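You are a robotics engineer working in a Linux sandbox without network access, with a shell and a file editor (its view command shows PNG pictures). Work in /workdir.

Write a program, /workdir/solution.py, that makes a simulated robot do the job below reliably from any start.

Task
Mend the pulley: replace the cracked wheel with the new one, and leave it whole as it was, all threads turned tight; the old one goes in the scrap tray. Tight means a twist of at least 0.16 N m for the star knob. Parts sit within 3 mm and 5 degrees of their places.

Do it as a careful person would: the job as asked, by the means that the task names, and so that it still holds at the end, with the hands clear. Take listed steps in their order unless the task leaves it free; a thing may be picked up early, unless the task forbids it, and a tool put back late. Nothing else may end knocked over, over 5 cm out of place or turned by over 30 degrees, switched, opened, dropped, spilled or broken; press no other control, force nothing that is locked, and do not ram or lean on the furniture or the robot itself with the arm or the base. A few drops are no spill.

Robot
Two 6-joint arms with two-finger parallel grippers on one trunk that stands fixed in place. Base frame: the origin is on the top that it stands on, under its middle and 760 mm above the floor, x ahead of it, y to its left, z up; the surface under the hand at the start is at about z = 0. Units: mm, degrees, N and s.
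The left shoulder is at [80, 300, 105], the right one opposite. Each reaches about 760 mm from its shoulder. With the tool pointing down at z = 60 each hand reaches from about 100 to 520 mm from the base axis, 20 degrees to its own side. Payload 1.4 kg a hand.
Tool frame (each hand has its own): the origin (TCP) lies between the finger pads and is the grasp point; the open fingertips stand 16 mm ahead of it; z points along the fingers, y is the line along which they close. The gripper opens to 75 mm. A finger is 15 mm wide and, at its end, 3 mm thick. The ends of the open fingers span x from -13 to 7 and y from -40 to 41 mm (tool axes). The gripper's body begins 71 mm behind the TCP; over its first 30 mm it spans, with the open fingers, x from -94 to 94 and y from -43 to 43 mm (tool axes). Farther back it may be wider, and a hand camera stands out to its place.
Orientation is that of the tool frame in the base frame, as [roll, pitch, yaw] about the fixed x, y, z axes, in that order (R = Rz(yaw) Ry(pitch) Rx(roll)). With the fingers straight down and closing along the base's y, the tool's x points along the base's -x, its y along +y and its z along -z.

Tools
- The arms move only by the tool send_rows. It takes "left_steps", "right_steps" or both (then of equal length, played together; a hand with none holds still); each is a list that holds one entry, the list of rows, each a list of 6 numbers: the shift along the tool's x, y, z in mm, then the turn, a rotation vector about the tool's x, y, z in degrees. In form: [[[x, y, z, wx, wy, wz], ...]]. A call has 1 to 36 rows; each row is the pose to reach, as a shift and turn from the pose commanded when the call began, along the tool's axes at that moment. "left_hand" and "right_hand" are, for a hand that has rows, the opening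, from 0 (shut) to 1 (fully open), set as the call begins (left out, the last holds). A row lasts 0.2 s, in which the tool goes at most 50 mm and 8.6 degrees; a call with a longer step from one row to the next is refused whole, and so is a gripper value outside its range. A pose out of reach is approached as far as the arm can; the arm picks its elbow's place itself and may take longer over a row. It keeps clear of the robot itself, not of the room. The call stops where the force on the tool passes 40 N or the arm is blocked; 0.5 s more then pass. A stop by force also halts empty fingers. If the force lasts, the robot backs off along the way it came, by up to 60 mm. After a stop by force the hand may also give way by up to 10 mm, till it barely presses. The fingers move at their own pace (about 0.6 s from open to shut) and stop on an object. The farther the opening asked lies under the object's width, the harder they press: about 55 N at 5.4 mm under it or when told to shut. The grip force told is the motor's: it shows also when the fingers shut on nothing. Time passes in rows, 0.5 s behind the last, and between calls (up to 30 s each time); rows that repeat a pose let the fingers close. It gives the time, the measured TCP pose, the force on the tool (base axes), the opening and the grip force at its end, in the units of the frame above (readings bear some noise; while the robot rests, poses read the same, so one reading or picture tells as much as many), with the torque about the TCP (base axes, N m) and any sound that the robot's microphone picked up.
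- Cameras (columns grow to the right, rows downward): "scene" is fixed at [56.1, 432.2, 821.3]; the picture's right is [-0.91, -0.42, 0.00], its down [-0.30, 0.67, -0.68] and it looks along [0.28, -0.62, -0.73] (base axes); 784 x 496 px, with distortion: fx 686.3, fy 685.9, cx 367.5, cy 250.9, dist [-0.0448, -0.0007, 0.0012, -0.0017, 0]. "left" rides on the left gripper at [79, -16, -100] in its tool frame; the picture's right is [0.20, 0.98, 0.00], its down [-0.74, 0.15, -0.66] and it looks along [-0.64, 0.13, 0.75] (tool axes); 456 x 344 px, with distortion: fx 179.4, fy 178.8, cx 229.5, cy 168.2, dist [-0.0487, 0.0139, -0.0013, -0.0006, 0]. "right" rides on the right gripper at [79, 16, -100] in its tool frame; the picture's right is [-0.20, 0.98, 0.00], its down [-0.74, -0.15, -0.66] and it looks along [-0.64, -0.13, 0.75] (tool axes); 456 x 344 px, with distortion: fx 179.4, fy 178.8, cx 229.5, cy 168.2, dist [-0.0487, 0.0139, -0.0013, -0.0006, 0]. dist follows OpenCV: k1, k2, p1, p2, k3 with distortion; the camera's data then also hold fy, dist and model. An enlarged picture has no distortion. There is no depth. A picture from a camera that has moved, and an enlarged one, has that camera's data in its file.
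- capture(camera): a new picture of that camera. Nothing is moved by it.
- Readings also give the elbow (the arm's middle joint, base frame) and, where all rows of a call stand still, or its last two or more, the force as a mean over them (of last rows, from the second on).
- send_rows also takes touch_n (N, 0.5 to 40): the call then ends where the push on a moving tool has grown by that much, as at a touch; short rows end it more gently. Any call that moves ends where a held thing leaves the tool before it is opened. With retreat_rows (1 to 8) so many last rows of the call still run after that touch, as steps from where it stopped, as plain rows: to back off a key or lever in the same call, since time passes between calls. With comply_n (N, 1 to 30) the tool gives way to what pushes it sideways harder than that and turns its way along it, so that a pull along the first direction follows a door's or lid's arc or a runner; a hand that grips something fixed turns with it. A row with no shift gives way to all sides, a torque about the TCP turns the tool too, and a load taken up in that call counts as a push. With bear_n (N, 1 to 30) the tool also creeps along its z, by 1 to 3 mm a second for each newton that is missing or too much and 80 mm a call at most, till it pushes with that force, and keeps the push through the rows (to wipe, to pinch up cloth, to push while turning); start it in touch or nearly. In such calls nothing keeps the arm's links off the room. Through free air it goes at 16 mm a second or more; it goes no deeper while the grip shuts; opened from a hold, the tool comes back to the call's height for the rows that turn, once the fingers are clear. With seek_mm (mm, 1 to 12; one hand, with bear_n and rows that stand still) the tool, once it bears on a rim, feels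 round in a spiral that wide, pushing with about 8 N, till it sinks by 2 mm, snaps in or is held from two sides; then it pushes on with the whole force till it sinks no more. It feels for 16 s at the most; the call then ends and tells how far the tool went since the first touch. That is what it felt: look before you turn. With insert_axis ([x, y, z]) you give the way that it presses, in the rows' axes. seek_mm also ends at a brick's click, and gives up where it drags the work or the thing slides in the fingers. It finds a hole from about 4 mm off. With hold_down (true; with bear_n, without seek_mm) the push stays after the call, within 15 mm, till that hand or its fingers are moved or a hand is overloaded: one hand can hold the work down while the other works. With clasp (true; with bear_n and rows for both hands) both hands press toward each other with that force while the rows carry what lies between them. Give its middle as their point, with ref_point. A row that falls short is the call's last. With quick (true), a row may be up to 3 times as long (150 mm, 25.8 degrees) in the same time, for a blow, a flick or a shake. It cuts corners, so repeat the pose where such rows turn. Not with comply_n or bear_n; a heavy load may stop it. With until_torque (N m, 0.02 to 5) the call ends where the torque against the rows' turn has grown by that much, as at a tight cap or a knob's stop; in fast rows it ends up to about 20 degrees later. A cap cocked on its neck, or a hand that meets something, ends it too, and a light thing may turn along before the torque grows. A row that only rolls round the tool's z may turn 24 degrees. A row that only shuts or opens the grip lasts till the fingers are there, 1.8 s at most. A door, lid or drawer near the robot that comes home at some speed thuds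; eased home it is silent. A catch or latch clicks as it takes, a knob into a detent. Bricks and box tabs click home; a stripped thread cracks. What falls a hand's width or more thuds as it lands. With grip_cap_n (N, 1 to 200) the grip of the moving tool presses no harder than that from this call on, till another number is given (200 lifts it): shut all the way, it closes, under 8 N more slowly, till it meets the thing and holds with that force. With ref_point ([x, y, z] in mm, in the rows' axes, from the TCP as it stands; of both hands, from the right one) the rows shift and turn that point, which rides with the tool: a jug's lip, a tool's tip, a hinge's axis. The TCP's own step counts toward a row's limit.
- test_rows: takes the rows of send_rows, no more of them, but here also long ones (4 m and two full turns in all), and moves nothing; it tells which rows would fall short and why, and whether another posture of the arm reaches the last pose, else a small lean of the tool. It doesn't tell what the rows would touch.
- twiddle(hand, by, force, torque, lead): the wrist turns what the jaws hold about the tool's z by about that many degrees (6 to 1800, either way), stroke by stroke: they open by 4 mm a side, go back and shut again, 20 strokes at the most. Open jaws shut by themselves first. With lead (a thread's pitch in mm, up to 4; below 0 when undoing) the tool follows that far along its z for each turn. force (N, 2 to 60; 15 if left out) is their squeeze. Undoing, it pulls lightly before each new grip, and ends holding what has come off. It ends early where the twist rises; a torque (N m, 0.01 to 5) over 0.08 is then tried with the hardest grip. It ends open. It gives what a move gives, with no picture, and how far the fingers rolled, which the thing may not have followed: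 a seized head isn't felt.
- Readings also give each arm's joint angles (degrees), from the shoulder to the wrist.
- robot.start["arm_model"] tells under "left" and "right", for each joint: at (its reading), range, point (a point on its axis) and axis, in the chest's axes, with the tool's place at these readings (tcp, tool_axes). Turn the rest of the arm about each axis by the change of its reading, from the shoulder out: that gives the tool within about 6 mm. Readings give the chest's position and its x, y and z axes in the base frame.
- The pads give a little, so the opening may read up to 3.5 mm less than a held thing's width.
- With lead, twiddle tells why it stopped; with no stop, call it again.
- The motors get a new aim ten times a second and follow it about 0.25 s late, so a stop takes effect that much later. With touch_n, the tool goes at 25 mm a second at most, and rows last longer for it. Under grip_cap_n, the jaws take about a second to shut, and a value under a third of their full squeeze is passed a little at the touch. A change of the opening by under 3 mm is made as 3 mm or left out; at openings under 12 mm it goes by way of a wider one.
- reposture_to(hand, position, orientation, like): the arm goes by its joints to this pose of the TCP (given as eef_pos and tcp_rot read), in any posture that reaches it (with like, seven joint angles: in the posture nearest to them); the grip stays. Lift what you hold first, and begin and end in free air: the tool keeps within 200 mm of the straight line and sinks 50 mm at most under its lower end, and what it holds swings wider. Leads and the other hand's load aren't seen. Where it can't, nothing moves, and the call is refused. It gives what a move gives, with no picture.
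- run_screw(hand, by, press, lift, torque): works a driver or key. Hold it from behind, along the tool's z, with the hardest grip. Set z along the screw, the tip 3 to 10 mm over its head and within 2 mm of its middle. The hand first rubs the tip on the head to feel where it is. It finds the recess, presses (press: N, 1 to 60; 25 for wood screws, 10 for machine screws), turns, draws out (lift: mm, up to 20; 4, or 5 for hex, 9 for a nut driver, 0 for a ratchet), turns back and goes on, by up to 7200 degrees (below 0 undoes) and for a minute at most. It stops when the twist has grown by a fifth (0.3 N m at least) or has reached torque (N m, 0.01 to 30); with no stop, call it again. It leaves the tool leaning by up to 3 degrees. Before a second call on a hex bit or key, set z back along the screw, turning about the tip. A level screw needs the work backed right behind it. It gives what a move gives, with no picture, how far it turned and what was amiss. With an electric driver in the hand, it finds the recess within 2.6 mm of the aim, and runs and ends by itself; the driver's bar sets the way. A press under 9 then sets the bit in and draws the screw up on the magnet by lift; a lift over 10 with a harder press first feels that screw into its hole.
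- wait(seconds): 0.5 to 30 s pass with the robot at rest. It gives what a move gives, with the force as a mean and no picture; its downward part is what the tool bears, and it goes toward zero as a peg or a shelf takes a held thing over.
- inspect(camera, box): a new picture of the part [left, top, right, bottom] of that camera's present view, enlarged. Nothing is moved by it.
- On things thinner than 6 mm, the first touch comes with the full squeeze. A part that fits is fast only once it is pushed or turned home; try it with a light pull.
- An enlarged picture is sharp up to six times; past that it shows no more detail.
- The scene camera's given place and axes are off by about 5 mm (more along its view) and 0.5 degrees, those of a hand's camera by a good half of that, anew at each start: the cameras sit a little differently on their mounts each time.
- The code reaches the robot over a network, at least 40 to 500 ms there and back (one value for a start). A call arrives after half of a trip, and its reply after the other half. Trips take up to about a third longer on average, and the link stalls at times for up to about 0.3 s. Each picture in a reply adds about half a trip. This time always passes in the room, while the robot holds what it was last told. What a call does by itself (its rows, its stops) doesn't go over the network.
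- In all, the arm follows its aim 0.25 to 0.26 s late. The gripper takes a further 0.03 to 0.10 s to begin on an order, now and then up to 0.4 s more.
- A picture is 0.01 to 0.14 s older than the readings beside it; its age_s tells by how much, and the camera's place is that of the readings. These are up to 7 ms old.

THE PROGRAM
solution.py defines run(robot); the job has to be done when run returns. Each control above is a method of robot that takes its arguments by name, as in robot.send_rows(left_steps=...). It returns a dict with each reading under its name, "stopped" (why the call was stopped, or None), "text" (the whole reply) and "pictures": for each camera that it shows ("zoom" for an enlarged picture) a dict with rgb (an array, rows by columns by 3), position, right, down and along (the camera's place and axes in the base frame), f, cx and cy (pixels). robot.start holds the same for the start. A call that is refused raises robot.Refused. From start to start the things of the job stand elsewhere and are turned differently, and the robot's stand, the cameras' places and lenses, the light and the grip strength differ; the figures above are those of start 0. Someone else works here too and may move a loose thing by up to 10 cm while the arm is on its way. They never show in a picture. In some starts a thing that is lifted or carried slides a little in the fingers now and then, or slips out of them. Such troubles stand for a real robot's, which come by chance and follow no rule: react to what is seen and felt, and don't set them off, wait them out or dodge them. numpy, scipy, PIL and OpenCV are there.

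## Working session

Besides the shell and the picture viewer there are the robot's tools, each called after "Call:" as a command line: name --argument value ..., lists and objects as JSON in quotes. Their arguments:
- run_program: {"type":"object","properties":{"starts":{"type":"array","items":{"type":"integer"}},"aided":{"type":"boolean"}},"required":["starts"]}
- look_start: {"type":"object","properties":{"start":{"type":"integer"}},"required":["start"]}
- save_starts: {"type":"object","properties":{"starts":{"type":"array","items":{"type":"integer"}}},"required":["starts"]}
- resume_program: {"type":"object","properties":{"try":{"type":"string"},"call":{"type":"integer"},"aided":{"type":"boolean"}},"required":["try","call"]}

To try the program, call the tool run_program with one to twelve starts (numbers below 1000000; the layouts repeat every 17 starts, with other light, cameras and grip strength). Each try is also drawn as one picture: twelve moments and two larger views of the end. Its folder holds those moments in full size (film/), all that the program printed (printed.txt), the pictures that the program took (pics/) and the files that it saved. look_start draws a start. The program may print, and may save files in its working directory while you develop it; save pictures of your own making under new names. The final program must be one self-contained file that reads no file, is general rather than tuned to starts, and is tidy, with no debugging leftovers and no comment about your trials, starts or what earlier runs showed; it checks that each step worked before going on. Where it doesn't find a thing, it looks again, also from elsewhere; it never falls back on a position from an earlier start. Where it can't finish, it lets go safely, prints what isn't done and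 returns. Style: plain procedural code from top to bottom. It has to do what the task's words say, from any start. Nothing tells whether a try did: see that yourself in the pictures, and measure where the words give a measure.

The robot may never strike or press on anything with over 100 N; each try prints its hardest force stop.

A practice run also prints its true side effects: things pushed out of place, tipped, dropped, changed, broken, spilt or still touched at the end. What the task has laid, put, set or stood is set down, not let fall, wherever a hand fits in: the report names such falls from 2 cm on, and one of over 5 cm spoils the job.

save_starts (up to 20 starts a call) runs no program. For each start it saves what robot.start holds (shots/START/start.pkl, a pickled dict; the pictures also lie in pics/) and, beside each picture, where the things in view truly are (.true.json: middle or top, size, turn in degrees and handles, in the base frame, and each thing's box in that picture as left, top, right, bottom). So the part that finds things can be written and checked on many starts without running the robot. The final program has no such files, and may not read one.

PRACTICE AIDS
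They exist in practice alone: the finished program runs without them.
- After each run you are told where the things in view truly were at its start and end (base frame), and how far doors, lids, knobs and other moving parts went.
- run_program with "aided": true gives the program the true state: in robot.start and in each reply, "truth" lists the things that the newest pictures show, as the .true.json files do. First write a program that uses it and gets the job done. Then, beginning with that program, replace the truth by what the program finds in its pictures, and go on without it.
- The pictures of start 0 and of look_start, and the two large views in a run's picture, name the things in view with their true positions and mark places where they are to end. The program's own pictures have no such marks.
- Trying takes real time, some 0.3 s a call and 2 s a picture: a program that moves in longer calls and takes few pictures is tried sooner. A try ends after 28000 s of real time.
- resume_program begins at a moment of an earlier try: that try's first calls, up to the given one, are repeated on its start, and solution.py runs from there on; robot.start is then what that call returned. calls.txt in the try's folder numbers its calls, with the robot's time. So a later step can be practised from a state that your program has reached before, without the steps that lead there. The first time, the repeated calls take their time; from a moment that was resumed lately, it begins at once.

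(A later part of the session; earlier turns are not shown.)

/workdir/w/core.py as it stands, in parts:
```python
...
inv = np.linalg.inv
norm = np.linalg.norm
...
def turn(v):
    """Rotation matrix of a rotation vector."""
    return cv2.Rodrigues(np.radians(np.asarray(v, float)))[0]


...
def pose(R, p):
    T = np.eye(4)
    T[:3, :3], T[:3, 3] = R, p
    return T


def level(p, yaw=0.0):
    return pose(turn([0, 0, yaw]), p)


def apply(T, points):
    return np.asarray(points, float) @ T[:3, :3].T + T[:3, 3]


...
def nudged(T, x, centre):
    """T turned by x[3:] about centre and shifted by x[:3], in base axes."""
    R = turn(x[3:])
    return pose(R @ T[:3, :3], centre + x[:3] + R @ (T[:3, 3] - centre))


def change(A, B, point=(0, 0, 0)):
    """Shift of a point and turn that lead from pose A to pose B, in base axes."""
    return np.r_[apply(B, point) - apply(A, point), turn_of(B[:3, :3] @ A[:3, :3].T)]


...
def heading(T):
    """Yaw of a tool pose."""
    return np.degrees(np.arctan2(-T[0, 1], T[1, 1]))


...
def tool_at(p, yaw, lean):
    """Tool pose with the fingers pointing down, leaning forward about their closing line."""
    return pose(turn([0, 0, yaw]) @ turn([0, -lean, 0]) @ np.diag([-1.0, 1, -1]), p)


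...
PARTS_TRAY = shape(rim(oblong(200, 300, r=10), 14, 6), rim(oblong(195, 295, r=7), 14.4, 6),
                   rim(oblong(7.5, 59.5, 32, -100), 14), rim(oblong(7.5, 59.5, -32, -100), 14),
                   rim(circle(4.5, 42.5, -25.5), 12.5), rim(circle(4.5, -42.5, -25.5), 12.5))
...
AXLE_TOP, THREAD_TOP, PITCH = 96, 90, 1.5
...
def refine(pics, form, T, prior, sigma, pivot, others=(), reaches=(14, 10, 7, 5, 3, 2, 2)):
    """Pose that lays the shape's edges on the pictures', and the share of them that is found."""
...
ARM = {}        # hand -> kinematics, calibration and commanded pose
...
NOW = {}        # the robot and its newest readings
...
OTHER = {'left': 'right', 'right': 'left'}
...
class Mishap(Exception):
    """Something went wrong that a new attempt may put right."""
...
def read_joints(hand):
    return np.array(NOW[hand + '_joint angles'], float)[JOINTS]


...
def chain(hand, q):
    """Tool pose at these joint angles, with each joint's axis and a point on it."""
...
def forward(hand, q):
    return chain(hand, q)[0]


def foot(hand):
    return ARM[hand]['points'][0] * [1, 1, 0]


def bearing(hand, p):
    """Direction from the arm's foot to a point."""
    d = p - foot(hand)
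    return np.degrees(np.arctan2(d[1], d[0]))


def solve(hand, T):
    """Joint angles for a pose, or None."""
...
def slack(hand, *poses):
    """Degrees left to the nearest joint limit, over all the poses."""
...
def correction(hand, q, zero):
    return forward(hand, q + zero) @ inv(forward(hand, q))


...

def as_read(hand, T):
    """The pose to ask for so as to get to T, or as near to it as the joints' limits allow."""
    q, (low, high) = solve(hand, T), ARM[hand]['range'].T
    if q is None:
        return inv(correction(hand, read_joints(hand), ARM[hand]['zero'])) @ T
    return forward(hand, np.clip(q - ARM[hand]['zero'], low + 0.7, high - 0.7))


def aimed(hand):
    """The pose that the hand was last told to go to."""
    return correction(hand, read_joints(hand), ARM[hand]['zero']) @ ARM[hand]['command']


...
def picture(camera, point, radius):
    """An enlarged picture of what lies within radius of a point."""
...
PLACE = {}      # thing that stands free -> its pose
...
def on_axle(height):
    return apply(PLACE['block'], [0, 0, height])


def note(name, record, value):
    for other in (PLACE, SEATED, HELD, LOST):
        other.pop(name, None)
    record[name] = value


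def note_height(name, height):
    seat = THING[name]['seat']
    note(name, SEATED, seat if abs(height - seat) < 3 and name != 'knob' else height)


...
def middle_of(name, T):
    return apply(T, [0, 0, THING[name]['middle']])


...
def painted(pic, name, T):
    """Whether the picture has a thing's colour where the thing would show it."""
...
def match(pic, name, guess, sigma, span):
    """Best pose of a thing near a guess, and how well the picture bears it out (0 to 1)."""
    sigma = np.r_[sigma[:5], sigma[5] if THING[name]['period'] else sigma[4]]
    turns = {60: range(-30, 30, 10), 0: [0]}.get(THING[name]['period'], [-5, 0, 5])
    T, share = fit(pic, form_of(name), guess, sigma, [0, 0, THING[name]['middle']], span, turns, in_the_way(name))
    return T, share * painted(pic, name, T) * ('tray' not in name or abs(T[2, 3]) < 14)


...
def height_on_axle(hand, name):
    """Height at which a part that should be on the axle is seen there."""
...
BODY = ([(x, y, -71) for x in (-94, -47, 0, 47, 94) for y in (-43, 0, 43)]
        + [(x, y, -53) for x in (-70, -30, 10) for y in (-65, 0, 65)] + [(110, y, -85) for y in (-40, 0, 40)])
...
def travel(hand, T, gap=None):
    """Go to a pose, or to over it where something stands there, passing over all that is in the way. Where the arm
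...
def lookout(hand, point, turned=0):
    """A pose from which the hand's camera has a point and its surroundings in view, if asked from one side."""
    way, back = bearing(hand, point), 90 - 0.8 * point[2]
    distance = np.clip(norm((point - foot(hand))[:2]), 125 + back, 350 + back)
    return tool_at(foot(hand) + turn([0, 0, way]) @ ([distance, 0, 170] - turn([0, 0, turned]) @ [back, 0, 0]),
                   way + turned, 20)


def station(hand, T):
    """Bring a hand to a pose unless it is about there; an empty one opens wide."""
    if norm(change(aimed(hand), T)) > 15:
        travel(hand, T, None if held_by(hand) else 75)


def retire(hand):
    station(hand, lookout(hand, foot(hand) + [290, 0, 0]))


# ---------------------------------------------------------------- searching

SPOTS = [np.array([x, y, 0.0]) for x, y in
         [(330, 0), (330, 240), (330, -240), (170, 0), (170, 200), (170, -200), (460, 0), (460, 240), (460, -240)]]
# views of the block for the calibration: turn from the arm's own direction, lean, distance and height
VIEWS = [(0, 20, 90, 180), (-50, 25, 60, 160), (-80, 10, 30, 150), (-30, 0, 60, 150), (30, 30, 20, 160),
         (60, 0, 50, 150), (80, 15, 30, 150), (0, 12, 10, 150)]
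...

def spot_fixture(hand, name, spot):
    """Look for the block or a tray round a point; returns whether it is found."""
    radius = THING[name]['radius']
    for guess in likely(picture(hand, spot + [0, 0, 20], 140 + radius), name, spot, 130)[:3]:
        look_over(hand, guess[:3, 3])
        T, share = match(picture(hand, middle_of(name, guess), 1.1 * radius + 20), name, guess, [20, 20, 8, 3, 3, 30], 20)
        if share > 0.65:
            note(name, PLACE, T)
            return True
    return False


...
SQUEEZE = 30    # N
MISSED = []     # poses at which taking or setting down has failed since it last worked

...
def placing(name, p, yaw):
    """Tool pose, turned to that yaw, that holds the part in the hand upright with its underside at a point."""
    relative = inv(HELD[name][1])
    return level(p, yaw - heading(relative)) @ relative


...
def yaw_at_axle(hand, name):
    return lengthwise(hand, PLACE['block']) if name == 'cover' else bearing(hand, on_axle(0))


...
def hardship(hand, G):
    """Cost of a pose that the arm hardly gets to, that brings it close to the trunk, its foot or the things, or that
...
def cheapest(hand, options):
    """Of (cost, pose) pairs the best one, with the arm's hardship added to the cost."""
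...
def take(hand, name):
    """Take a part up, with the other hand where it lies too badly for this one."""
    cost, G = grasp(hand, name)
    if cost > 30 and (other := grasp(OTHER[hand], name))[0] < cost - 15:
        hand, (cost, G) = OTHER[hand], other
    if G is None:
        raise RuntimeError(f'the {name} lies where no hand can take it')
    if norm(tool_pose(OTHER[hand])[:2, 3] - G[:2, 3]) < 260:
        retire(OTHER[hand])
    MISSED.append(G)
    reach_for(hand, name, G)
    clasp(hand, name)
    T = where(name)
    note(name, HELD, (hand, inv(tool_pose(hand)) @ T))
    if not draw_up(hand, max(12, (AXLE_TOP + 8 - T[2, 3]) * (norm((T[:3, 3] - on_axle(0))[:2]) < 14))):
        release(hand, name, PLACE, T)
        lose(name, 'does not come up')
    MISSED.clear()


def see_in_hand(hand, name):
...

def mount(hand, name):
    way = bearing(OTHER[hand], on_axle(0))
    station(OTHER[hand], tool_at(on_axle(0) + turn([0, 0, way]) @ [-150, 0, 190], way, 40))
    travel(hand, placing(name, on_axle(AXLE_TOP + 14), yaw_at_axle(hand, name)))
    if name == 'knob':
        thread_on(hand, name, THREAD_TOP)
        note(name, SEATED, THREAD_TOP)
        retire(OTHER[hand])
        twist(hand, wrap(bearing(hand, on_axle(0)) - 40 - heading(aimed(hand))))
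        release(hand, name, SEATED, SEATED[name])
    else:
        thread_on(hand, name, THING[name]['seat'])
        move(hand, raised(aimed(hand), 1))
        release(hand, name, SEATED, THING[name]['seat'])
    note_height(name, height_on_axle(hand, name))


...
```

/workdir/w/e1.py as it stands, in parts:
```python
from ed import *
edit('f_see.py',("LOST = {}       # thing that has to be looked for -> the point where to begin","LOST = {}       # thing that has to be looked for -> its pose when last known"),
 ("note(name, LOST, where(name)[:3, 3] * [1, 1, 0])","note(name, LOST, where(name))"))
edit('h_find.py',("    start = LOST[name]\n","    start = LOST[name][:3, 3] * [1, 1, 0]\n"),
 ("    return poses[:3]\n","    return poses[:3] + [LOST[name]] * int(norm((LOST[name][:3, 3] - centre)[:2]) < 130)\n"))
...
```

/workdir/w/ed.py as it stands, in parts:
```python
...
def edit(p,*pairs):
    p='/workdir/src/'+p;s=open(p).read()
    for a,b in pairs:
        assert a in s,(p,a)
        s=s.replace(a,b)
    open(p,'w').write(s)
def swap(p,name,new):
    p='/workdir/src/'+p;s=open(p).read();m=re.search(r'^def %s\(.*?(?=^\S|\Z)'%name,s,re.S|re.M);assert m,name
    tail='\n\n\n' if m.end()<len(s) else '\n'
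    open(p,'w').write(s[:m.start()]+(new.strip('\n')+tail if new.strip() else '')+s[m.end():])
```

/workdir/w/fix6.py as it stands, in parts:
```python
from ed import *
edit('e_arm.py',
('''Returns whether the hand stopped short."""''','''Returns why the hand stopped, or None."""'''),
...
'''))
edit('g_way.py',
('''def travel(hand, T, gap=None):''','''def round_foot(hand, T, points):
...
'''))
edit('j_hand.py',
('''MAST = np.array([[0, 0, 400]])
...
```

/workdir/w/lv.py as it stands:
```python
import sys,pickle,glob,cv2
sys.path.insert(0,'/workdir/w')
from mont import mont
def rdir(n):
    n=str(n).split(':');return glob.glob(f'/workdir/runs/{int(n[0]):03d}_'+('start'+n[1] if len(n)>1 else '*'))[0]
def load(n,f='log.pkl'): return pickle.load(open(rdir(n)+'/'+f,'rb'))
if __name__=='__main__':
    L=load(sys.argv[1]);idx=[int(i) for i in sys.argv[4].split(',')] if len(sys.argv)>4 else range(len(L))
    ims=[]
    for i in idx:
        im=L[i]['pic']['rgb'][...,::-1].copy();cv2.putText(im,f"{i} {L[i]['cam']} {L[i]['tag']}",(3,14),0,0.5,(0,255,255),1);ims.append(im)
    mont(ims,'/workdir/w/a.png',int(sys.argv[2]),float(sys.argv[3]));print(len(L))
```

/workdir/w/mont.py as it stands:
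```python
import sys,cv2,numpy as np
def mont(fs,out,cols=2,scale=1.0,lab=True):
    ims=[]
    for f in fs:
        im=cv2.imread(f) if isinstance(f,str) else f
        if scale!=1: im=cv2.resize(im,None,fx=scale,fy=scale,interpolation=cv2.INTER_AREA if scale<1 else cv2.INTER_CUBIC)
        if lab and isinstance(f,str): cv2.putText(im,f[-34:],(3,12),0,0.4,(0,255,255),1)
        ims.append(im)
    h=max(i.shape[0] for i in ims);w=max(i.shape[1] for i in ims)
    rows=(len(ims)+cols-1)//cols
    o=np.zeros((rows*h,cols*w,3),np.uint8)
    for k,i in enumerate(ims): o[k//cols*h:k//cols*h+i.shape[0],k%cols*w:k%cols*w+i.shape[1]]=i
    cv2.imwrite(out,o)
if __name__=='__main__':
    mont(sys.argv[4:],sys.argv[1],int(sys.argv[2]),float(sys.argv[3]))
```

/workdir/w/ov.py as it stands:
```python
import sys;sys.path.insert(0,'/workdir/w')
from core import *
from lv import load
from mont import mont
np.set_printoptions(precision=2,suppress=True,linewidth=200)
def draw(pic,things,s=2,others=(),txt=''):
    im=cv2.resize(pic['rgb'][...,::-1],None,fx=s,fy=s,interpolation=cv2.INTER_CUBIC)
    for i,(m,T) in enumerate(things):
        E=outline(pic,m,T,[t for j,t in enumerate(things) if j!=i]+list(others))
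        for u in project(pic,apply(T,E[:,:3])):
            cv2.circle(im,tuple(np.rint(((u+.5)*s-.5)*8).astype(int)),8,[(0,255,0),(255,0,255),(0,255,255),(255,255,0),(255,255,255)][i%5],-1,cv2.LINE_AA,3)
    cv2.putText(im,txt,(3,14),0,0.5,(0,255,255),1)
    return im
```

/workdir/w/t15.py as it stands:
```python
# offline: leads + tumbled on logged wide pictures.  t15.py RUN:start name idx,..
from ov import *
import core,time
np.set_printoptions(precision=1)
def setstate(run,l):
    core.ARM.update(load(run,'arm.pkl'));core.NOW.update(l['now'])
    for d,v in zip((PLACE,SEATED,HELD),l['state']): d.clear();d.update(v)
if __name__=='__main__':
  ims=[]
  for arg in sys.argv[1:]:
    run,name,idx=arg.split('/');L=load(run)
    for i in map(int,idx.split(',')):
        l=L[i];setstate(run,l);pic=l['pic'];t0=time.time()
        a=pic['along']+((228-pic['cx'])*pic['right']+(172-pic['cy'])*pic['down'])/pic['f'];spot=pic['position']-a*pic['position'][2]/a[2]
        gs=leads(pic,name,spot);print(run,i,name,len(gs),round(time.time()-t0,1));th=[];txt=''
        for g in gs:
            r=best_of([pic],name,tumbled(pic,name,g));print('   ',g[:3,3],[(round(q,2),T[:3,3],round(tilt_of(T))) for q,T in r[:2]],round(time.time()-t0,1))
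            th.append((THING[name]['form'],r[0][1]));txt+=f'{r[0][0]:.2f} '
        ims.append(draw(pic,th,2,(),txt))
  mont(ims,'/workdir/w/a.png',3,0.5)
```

```bash
cd /workdir/w; cat > fix7.py <<'E'
from ed import *
swap('e_arm.py','as_read','''
def as_read(hand, T):
    """The pose to ask for so as to get to T; the tool leans outward where the wrist would not bend enough."""
    arm, outward = ARM[hand], turn([0, 0, bearing(hand, T[:3, 3])]) @ [0, -1, 0]
    low, high = arm['range'].T + [[0.7], [-0.7]]
    for lean in np.arange(0, 41, 1.5):
        q = solve(hand, nudged(T, np.r_[0, 0, 0, outward * lean], T[:3, 3]))
        if q is not None and (q - arm['zero'] < high)[3]:
            return forward(hand, np.clip(q - arm['zero'], low, high))
    return inv(correction(hand, read_joints(hand), arm['zero'])) @ T
''')
swap('g_way.py','retire','''
def retire(hand):
    """Take a hand out of the other one's way."""
    T = lookout(hand, foot(hand) + [290, 0, 0])
    for _ in range(4):
        station(hand, T)
        if norm(change(aimed(hand), T)[:3]) < 60:
            return
    raise Mishap(f'the {hand} hand does not get out of the way')
''')
edit('h_find.py',
('''def spot_fixture(''','''def rails_first(pic, T):
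    """Of the two turnings that the parts tray's rim allows, the one that its rails and pins bear out."""
    inside = dict(PARTS_TRAY, edges=PARTS_TRAY['edges'][2:])
    return max((T, T @ level([0, 0, 0], 180)),
               key=lambda U: refine([pic], inside, U, U, [2, 2, 2, 0.3, 0.3, 0.3], [0, 0, 0], (), (3, 2))[1])


def spot_fixture('''),
('''        T, share = match(picture(hand, middle_of(name, guess), 1.1 * radius + 20), name, guess, [20, 20, 8, 3, 3, 30], 20)
        if share > 0.65:
            note(name, PLACE, T)
''','''        pic = picture(hand, middle_of(name, guess), 1.1 * radius + 20)
        T, share = match(pic, name, guess, [20, 20, 8, 3, 3, 30], 20)
        if share > 0.65:
            note(name, PLACE, right_way_round(pic, T) if name == 'parts tray' else T)
'''),('def rails_first(','def right_way_round('))
edit('f_see.py',
('''    return T, share * painted(pic, name, T) * ('tray' not in name or abs(T[2, 3]) < 14)
''','''    shiny = name == 'spacer' and share > 0.9        # brass may mirror another colour
    return T, share * (shiny or painted(pic, name, T)) * ('tray' not in name or abs(T[2, 3]) < 14)
'''))
edit('j_hand.py',
('''def mount(hand, name):
    way = bearing(OTHER[hand], on_axle(0))
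    station(OTHER[hand], tool_at(on_axle(0) + turn([0, 0, way]) @ [-150, 0, 190], way, 40))
    travel(hand, placing(name, on_axle(AXLE_TOP + 14), yaw_at_axle(hand, name)))
''','''def onlooker(hand, G):
    """A pose from which a hand has the axle in view and leaves room for the other one to come to G."""
    body, wrist = apply(G, BODY), chain(OTHER[hand], solve(OTHER[hand], G))[2][3:]
    options = []
    for turned, back in product((0, 15, 30), (150, 175, 200)):
        way = bearing(hand, on_axle(0)) - np.copysign(turned, foot(hand)[1])
        T = tool_at(on_axle(0) + turn([0, 0, way]) @ [-back, 0, 190], way, 40)
        gaps = [norm(apply(T, BODY)[:, None] - points, axis=2).min() for points in (body, wrist)]
        options.append((max(0, 65 - gaps[0], 110 - gaps[1]) + back / 10 + turned / 5, T))
    return cheapest(hand, options)[1]


def mount(hand, name):
    G = placing(name, on_axle(AXLE_TOP + 14), yaw_at_axle(hand, name))
    MISSED.append(onlooker(OTHER[hand], G))
    station(OTHER[hand], MISSED[-1])
    travel(hand, G)
'''),
('''    note_height(name, height_on_axle(hand, name))
''','''    MISSED.clear()
    note_height(name, height_on_axle(hand, name))
'''),
('''# poses at which taking or setting down has failed since it last worked''','''# poses that have been tried in vain since a hand last did what it was to do'''))
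E
python3 fix7.py; ./mk.sh; cat > t32.py <<'E'
from ov import *
import core,pickle,glob,re,time
from t15 import setstate
np.set_printoptions(precision=0)
def untool(T):
    y,l,s=Rotation.from_matrix(T[:3,:3]@np.diag([-1.,1,-1])).as_euler('ZYX',degrees=True)
    return np.r_[T[:3,3],y,-l,s]
def md(A,B): return norm(A[:,None]-B,axis=2).min()
for d in sorted(glob.glob('/workdir/runs/021_*'))[1:]+['/workdir/runs/020_start126','/workdir/runs/020_start129','/workdir/runs/020_start122']:
    run=d[-12:-9]+':'+d[-3:]
    try: L=pickle.load(open(d+'/log.pkl','rb'))
    except Exception: continue
    seen=set();out=[]
    for l in L:
        H=l['state'][2]
        if l['cam']=='right' and H and list(H.values())[0][0]=='left' and (n:=list(H)[0]) not in seen and l['fits'] and l['fits'][0][0]=='block':
            seen.add(n);setstate(run,l);MISSED.clear();G=placing(n,on_axle(110),yaw_at_axle('left',n));T=onlooker('right',G)
            w=chain('left',solve('left',G))[2][3:];B=apply(T,BODY)
            out.append(f"{n[:3]} b{norm((T[:3,3]-on_axle(0))[:2]):.0f} t{heading(T)-bearing('right',on_axle(0)):.0f} g{md(B,apply(G,BODY)):.0f}/{md(B,w):.0f} h{hardship('right',T):.0f} s{slack('right',T):.0f}")
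    print(run,on_axle(0)[:2],' | '.join(out),flush=True)
ARM.update(load('021:125','arm.pkl'));core.NOW.update(load('021:125')[79]['now'])
for z in(68,100,130,170,200):
    T=tool_at([245.5,-85,z],-82,4.4)@pose(turn([15,0,0]),np.zeros(3));t0=time.time();R=as_read('left',T);U=correction('left',solve('left',R),ARM['left']['zero'])@R
    print(z,solve('left',T),solve('left',R),untool(U),round(time.time()-t0,2))
E
python3 t32.py
```

```text
021:130 [360.  10.] new b150 t0 g80/124 h0 s38 | spa b150 t0 g101/127 h0 s38 | cov b150 t0 g83/134 h0 s38 | kno b150 t0 g98/127 h0 s38
021:133 [201.  -5.] new b150 t15 g57/114 h3 s18 | spa b150 t15 g75/108 h3 s18 | cov b175 t15 g98/119 h11 s12 | kno b150 t15 g68/107 h3 s18
021:134 [292.  35.] new b150 t0 g77/125 h0 s35 | spa b150 t0 g90/121 h0 s35 | cov b150 t-0 g82/133 h0 s34 | kno b150 t0 g87/122 h0 s35
021:135 [183. -55.] new b200 t0 g109/166 h22 s4 | spa b200 t0 g119/162 h22 s4 | cov b200 t0 g112/120 h22 s4
021:136 [272. -80.] new b150 t15 g64/125 h13 s17 | spa b150 t15 g79/111 h14 s17 | cov b150 t15 g81/115 h14 s17 | kno b150 t15 g78/108 h15 s17
021:137 [200. -48.] new b200 t0 g110/166 h25 s9 | spa b150 t15 g75/110 h24 s12 | cov b150 t15 g78/109 h24 s12 | kno b200 t0 g117/160 h24 s9
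021:138 [300.   8.] new b150 t0 g77/124 h0 s36 | spa b150 t0 g92/122 h0 s36 | cov b150 t0 g84/134 h0 s36 | kno b150 t0 g87/122 h0 s36
021:139 [293.  14.] new b150 t0 g76/125 h0 s33 | spa b150 t0 g90/115 h0 s33 | cov b150 t0 g84/117 h0 s33 | kno b150 t0 g86/120 h0 s33
021:140 [364. -38.] new b150 t0 g81/123 h0 s37 | spa b150 t0 g102/127 h0 s37 | cov b150 t0 g77/136 h0 s37 | kno b150 t0 g96/128 h0 s37
021:141 [257.  32.] new b150 t0 g71/124 h0 s32 | spa b150 t0 g87/120 h0 s32 | cov b150 t0 g87/127 h0 s32 | kno b150 t0 g83/118 h0 s32
020:126 [159.   2.] new b150 t15 g62/113 h7 s17 | spa b150 t15 g77/105 h7 s17 | cov b150 t15 g89/109 h7 s17 | kno b150 t15 g62/109 h11 s18
020:129 [374. -29.] new b150 t0 g82/123 h0 s36 | spa b150 t0 g104/126 h0 s36 | cov b150 t0 g81/136 h0 s36 | kno b150 t-0 g97/128 h0 s36
020:122 [292.  13.] new b150 t0 g76/125 h0 s33 | spa b150 t0 g91/123 h0 s33 | cov b150 t0 g87/109 h0 s33 | kno b150 t-0 g86/121 h0 s33
68 [ 60.  50.  46.  85.  74. -22.] [ 60.  50.  45.  85.  73. -21.] [245. -85.  68. -82.   4. -15.] 0.01
100 [ 60.  54.  32.  96.  74. -22.] [ 60.  45.  46.  84.  73. -21.] [245. -85. 100. -82.   9. -14.] 0.01
130 None [ 60.  41.  47.  84.  72. -21.] [245. -85. 130. -82.  13. -12.] 0.02
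170 None [ 60.  36.  45.  84.  72. -21.] [245. -85. 170. -83.  19. -10.] 0.04
200 None [ 60.  34.  42.  85.  72. -21.] [245. -85. 200. -84.  23.  -9.] 0.05
```

```bash
cd /workdir/w; cat > t33.py <<'E'
from ov import *
import core,pickle
from t15 import setstate
np.set_printoptions(precision=0)
def md(A,B): return norm(A[:,None]-B,axis=2).min()
L=load('021:135');l=L[73];setstate('021:135',l);n='cover';G=placing(n,on_axle(110),yaw_at_axle('left',n));w=chain('left',solve('left',G))[2][3:]
for z,lean in((190,40),(160,40),(160,50)):
  for t in(0,15,30,45):
    o=[]
    for b in(150,175,200):
        way=bearing('right',on_axle(0))+t;T=tool_at(on_axle(0)+turn([0,0,way])@[-b,0,z],way,lean);B=apply(T,BODY)
        o.append(f"b{b} r{norm((T[:3,3]-foot('right'))[:2]):.0f} g{md(B,apply(G,BODY)):.0f}/{md(B,w):.0f} h{hardship('right',T):.0f} s{slack('right',T):.0f} {solve('right',T)}")
    print(z,lean,t,' | '.join(o))
E
python3 t33.py
```

```text
190 40 0 b150 r124 g80/71 h77 s15 [ 63. -56. 123.  73.  90.  -0.] | b175 r99 g94/95 h42 s10 [ 63. -60. 122.  78.  90.  -0.] | b200 r74 g112/120 h22 s4 [ 63. -65. 121.  83.  90.   0.]
190 40 15 b150 r135 g84/65 h42 s5 [ 19. -45. 119.  83.  56. -53.] | b175 r114 g98/89 h64 s-7 [  1. -43. 118.  95.  51. -73.] | b200 r96 g115/113 h97 s-21 [-19. -39. 117. 108.  50. -99.]
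190 40 30 b150 r162 g86/58 h46 s-3 [  9. -29. 113.  91.  50. -83.] | b175 r150 g101/83 h69 s-11 [ -1. -26. 112.  98.  50. -96.] | b200 r142 g119/108 h89 s-17 [ -11.  -23.  111.  105.   52. -109.]
190 40 45 b150 r198 g84/59 h66 s-9 [  10.  -13.  104.   97.   51. -101.] | b175 r194 g97/83 h80 s-14 [   3.  -11.  102.  102.   52. -110.] | b200 r194 g114/108 h92 s-18 [  -4.   -8.  100.  106.   54. -118.]
160 40 0 b150 r124 g56/73 h220 s19 [ 63. -60. 131.  69.  90.  -0.] | b175 r99 g73/97 h147 s13 [ 63. -65. 130.  75.  90.  -0.] | b200 r74 g94/122 h74 s7 [ 63. -70. 129.  81.  90.  -0.]
160 40 15 b150 r135 g60/67 h70 s10 [ 19. -48. 128.  78.  56. -53.] | b175 r114 g78/90 h82 s-2 [  1. -46. 126.  90.  51. -73.] | b200 r96 g98/115 h106 s-15 [-19. -42. 125. 103.  50. -99.]
160 40 30 b150 r162 g62/61 h27 s3 [  9. -31. 121.  85.  50. -82.] | b175 r150 g81/85 h50 s-4 [ -1. -28. 120.  92.  50. -96.] | b200 r142 g103/109 h70 s-11 [ -11.  -25.  118.   99.   52. -109.]
160 40 45 b150 r198 g59/61 h46 s-2 [  10.  -14.  111.   90.   51. -101.] | b175 r194 g77/85 h60 s-7 [   3.  -12.  110.   95.   52. -110.] | b200 r194 g98/109 h72 s-11 [  -4.   -9.  108.   99.   54. -118.]
160 50 0 b150 r124 g67/92 h245 s17 [ 63. -71. 136.  65.  90.  -0.] | b175 r99 g87/117 h201 s13 [ 63. -75. 134.  71.  90.   0.] | b200 r74 g109/141 h122 s8 [ 63. -80. 132.  78.  90.   0.]
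160 50 15 b150 r135 g72/85 h102 s3 [  1. -49. 131.  84.  42. -71.] | b175 r114 g91/110 h144 s-15 [ -19.  -42.  129.  103.   41. -102.] | b200 r96 g112/134 h166 s-27 [ -38.  -36.  129.  115.   47. -127.]
160 50 30 b150 r162 g75/80 h46 s-3 [ -2. -28. 123.  91.  40. -98.] | b175 r150 g96/104 h73 s-12 [ -12.  -24.  122.   99.   42. -113.] | b200 r142 g118/129 h92 s-18 [ -21.  -20.  120.  106.   46. -125.]
160 50 45 b150 r198 g71/80 h64 s-8 [   2.  -10.  112.   96.   43. -114.] | b175 r194 g90/104 h79 s-14 [  -4.   -7.  110.  101.   45. -123.] | b200 r194 g112/129 h92 s-18 [ -10.   -3.  108.  105.   48. -130.]
```

```bash
cd /workdir; python3 - <<'E'
p='src/a_geo.py';s=open(p).read()
if not s.startswith('"""'):
    open(p,'w').write('''"""Mend the pulley.

The left hand takes off the knob, the cover and the spacer and lays them in the parts tray, the right hand puts the
cracked wheel in the scrap tray, and the left hand builds the pulley up again round the new wheel and turns the knob
tight. The things are found by fitting their edges to the cameras' pictures. Each step is checked by sight or feel, and
a part that has slipped or been moved is looked for and taken again.
"""
'''+s)
import glob,re,ast
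parts=[open(f).read().strip('\n') for f in sorted(glob.glob('src/[a-y]_*.py'))]
src='\n\n\n'.join(parts)+'\n'
open('solution.py','w').write(src)
t=ast.parse(src);names=[]
for n in t.body:
    if isinstance(n,(ast.FunctionDef,ast.ClassDef)): names.append(n.name)
    elif isinstance(n,ast.Assign):
        for x in n.targets: names+=[y.id for y in ast.walk(x) if isinstance(y,ast.Name)]
    elif isinstance(n,(ast.Import,ast.ImportFrom)): names+=[a.asname or a.name for a in n.names]
used=[x.id for x in ast.walk(t) if isinstance(x,ast.Name) and isinstance(x.ctx,ast.Load)]
print('unused',[n for n in names if n not in used]);print('dups',{n for n in names if names.count(n)>1})
import builtins
loc={x.id for x in ast.walk(t) if isinstance(x,ast.Name) and isinstance(x.ctx,ast.Store)}|{a.arg for x in ast.walk(t) if isinstance(x,ast.arguments) for a in x.args+x.kwonlyargs+[y for y in(x.vararg,x.kwarg) if y]}|{x.name for x in ast.walk(t) if isinstance(x,(ast.FunctionDef,ast.ExceptHandler))}
print('undefined',{u for u in used if u not in names and u not in loc and not hasattr(builtins,u)})
print('long',[(i+1,len(l)) for i,l in enumerate(src.split('\n')) if len(l)>123]);print('blank runs',len(re.findall(r'\n{4,}',src)),len(src.split('\n')))
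print([l for l in src.split('\n') if 'open(' in l or 'pickle' in l or 'truth' in l])
E
grep -n '^# ---' solution.py; grep -n '#' solution.py | grep -v '# ---' | cut -c1-170; python3 -c "import solution"; rm -rf w/src_v7; cp -r src w/src_v7; cp solution.py w/final_v7.py
```

```text
unused ['run']
dups set()
undefined set()
long []
blank runs 0 1588
[]
20:# ---------------------------------------------------------------- poses (mm, degrees)
95:# ---------------------------------------------------------------- shapes
206:# ---------------------------------------------------------------- fitting shapes to pictures
378:# ---------------------------------------------------------------- arms
593:# ---------------------------------------------------------------- keeping track of the things
717:# ---------------------------------------------------------------- finding the way
816:# ---------------------------------------------------------------- searching
1078:# ---------------------------------------------------------------- handling
1400:# ---------------------------------------------------------------- the knob
1485:# ---------------------------------------------------------------- the job
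96:# A shape holds edges (points with tangents), upright rods (whose outline depends on
97:# the view) and convex solids (which hide edges).
181:# middle: height of its middle; top: height of its widest upper edges; radius: room it takes;
182:# period: degrees after which it looks the same (0: round); paint: its colour and a ring (radius, height) that has it;
183:# seat: height of its underside on the axle; hold: height at which it is held; depth: how far the fingertips go past
184:# that; width: between the fingers; leans: how far the fingers may lean from its axis
199:# hue, its spread, least and most saturation
203:TIP = np.array([1.0, 0, 16])        # the point between the fingertips, in the tool frame
379:# Poses are true ones unless they are called "read": the two differ by the joints' zero
380:# errors, which calibrate() finds together with the hand cameras' mounts.
382:ARM = {}        # hand -> kinematics, calibration and commanded pose
383:CAMERA = {}     # camera -> its first picture
384:NOW = {}        # the robot and its newest readings
595:PLACE = {}      # thing that stands free -> its pose
596:SEATED = {}     # part on the axle -> its height there
597:HELD = {}       # part in a hand -> (hand, its pose in the tool frame)
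598:LOST = {}       # thing that has to be looked for -> its pose when last known
599:ON_AXLE = [0.3, 0.3, 4, 0.3, 0.3, 60]       # how freely a part on the axle can shift and turn
683:    shiny = name == 'spacer' and share > 0.9        # brass may mirror another colour
722:ROOM = 22       # mm by which the open fingers are wider than a part
723:FOOT = 75       # mm that a hand keeps from the middle of its arm's foot
820:# views of the block for the calibration: turn from the arm's own direction, lean, distance and height
824:BRIGHT = ('knob', 'spacer', 'new wheel')        # parts that their colour gives away
1080:SQUEEZE = 30    # N
1081:MISSED = []     # poses that have been tried in vain since a hand last did what it was to do
```

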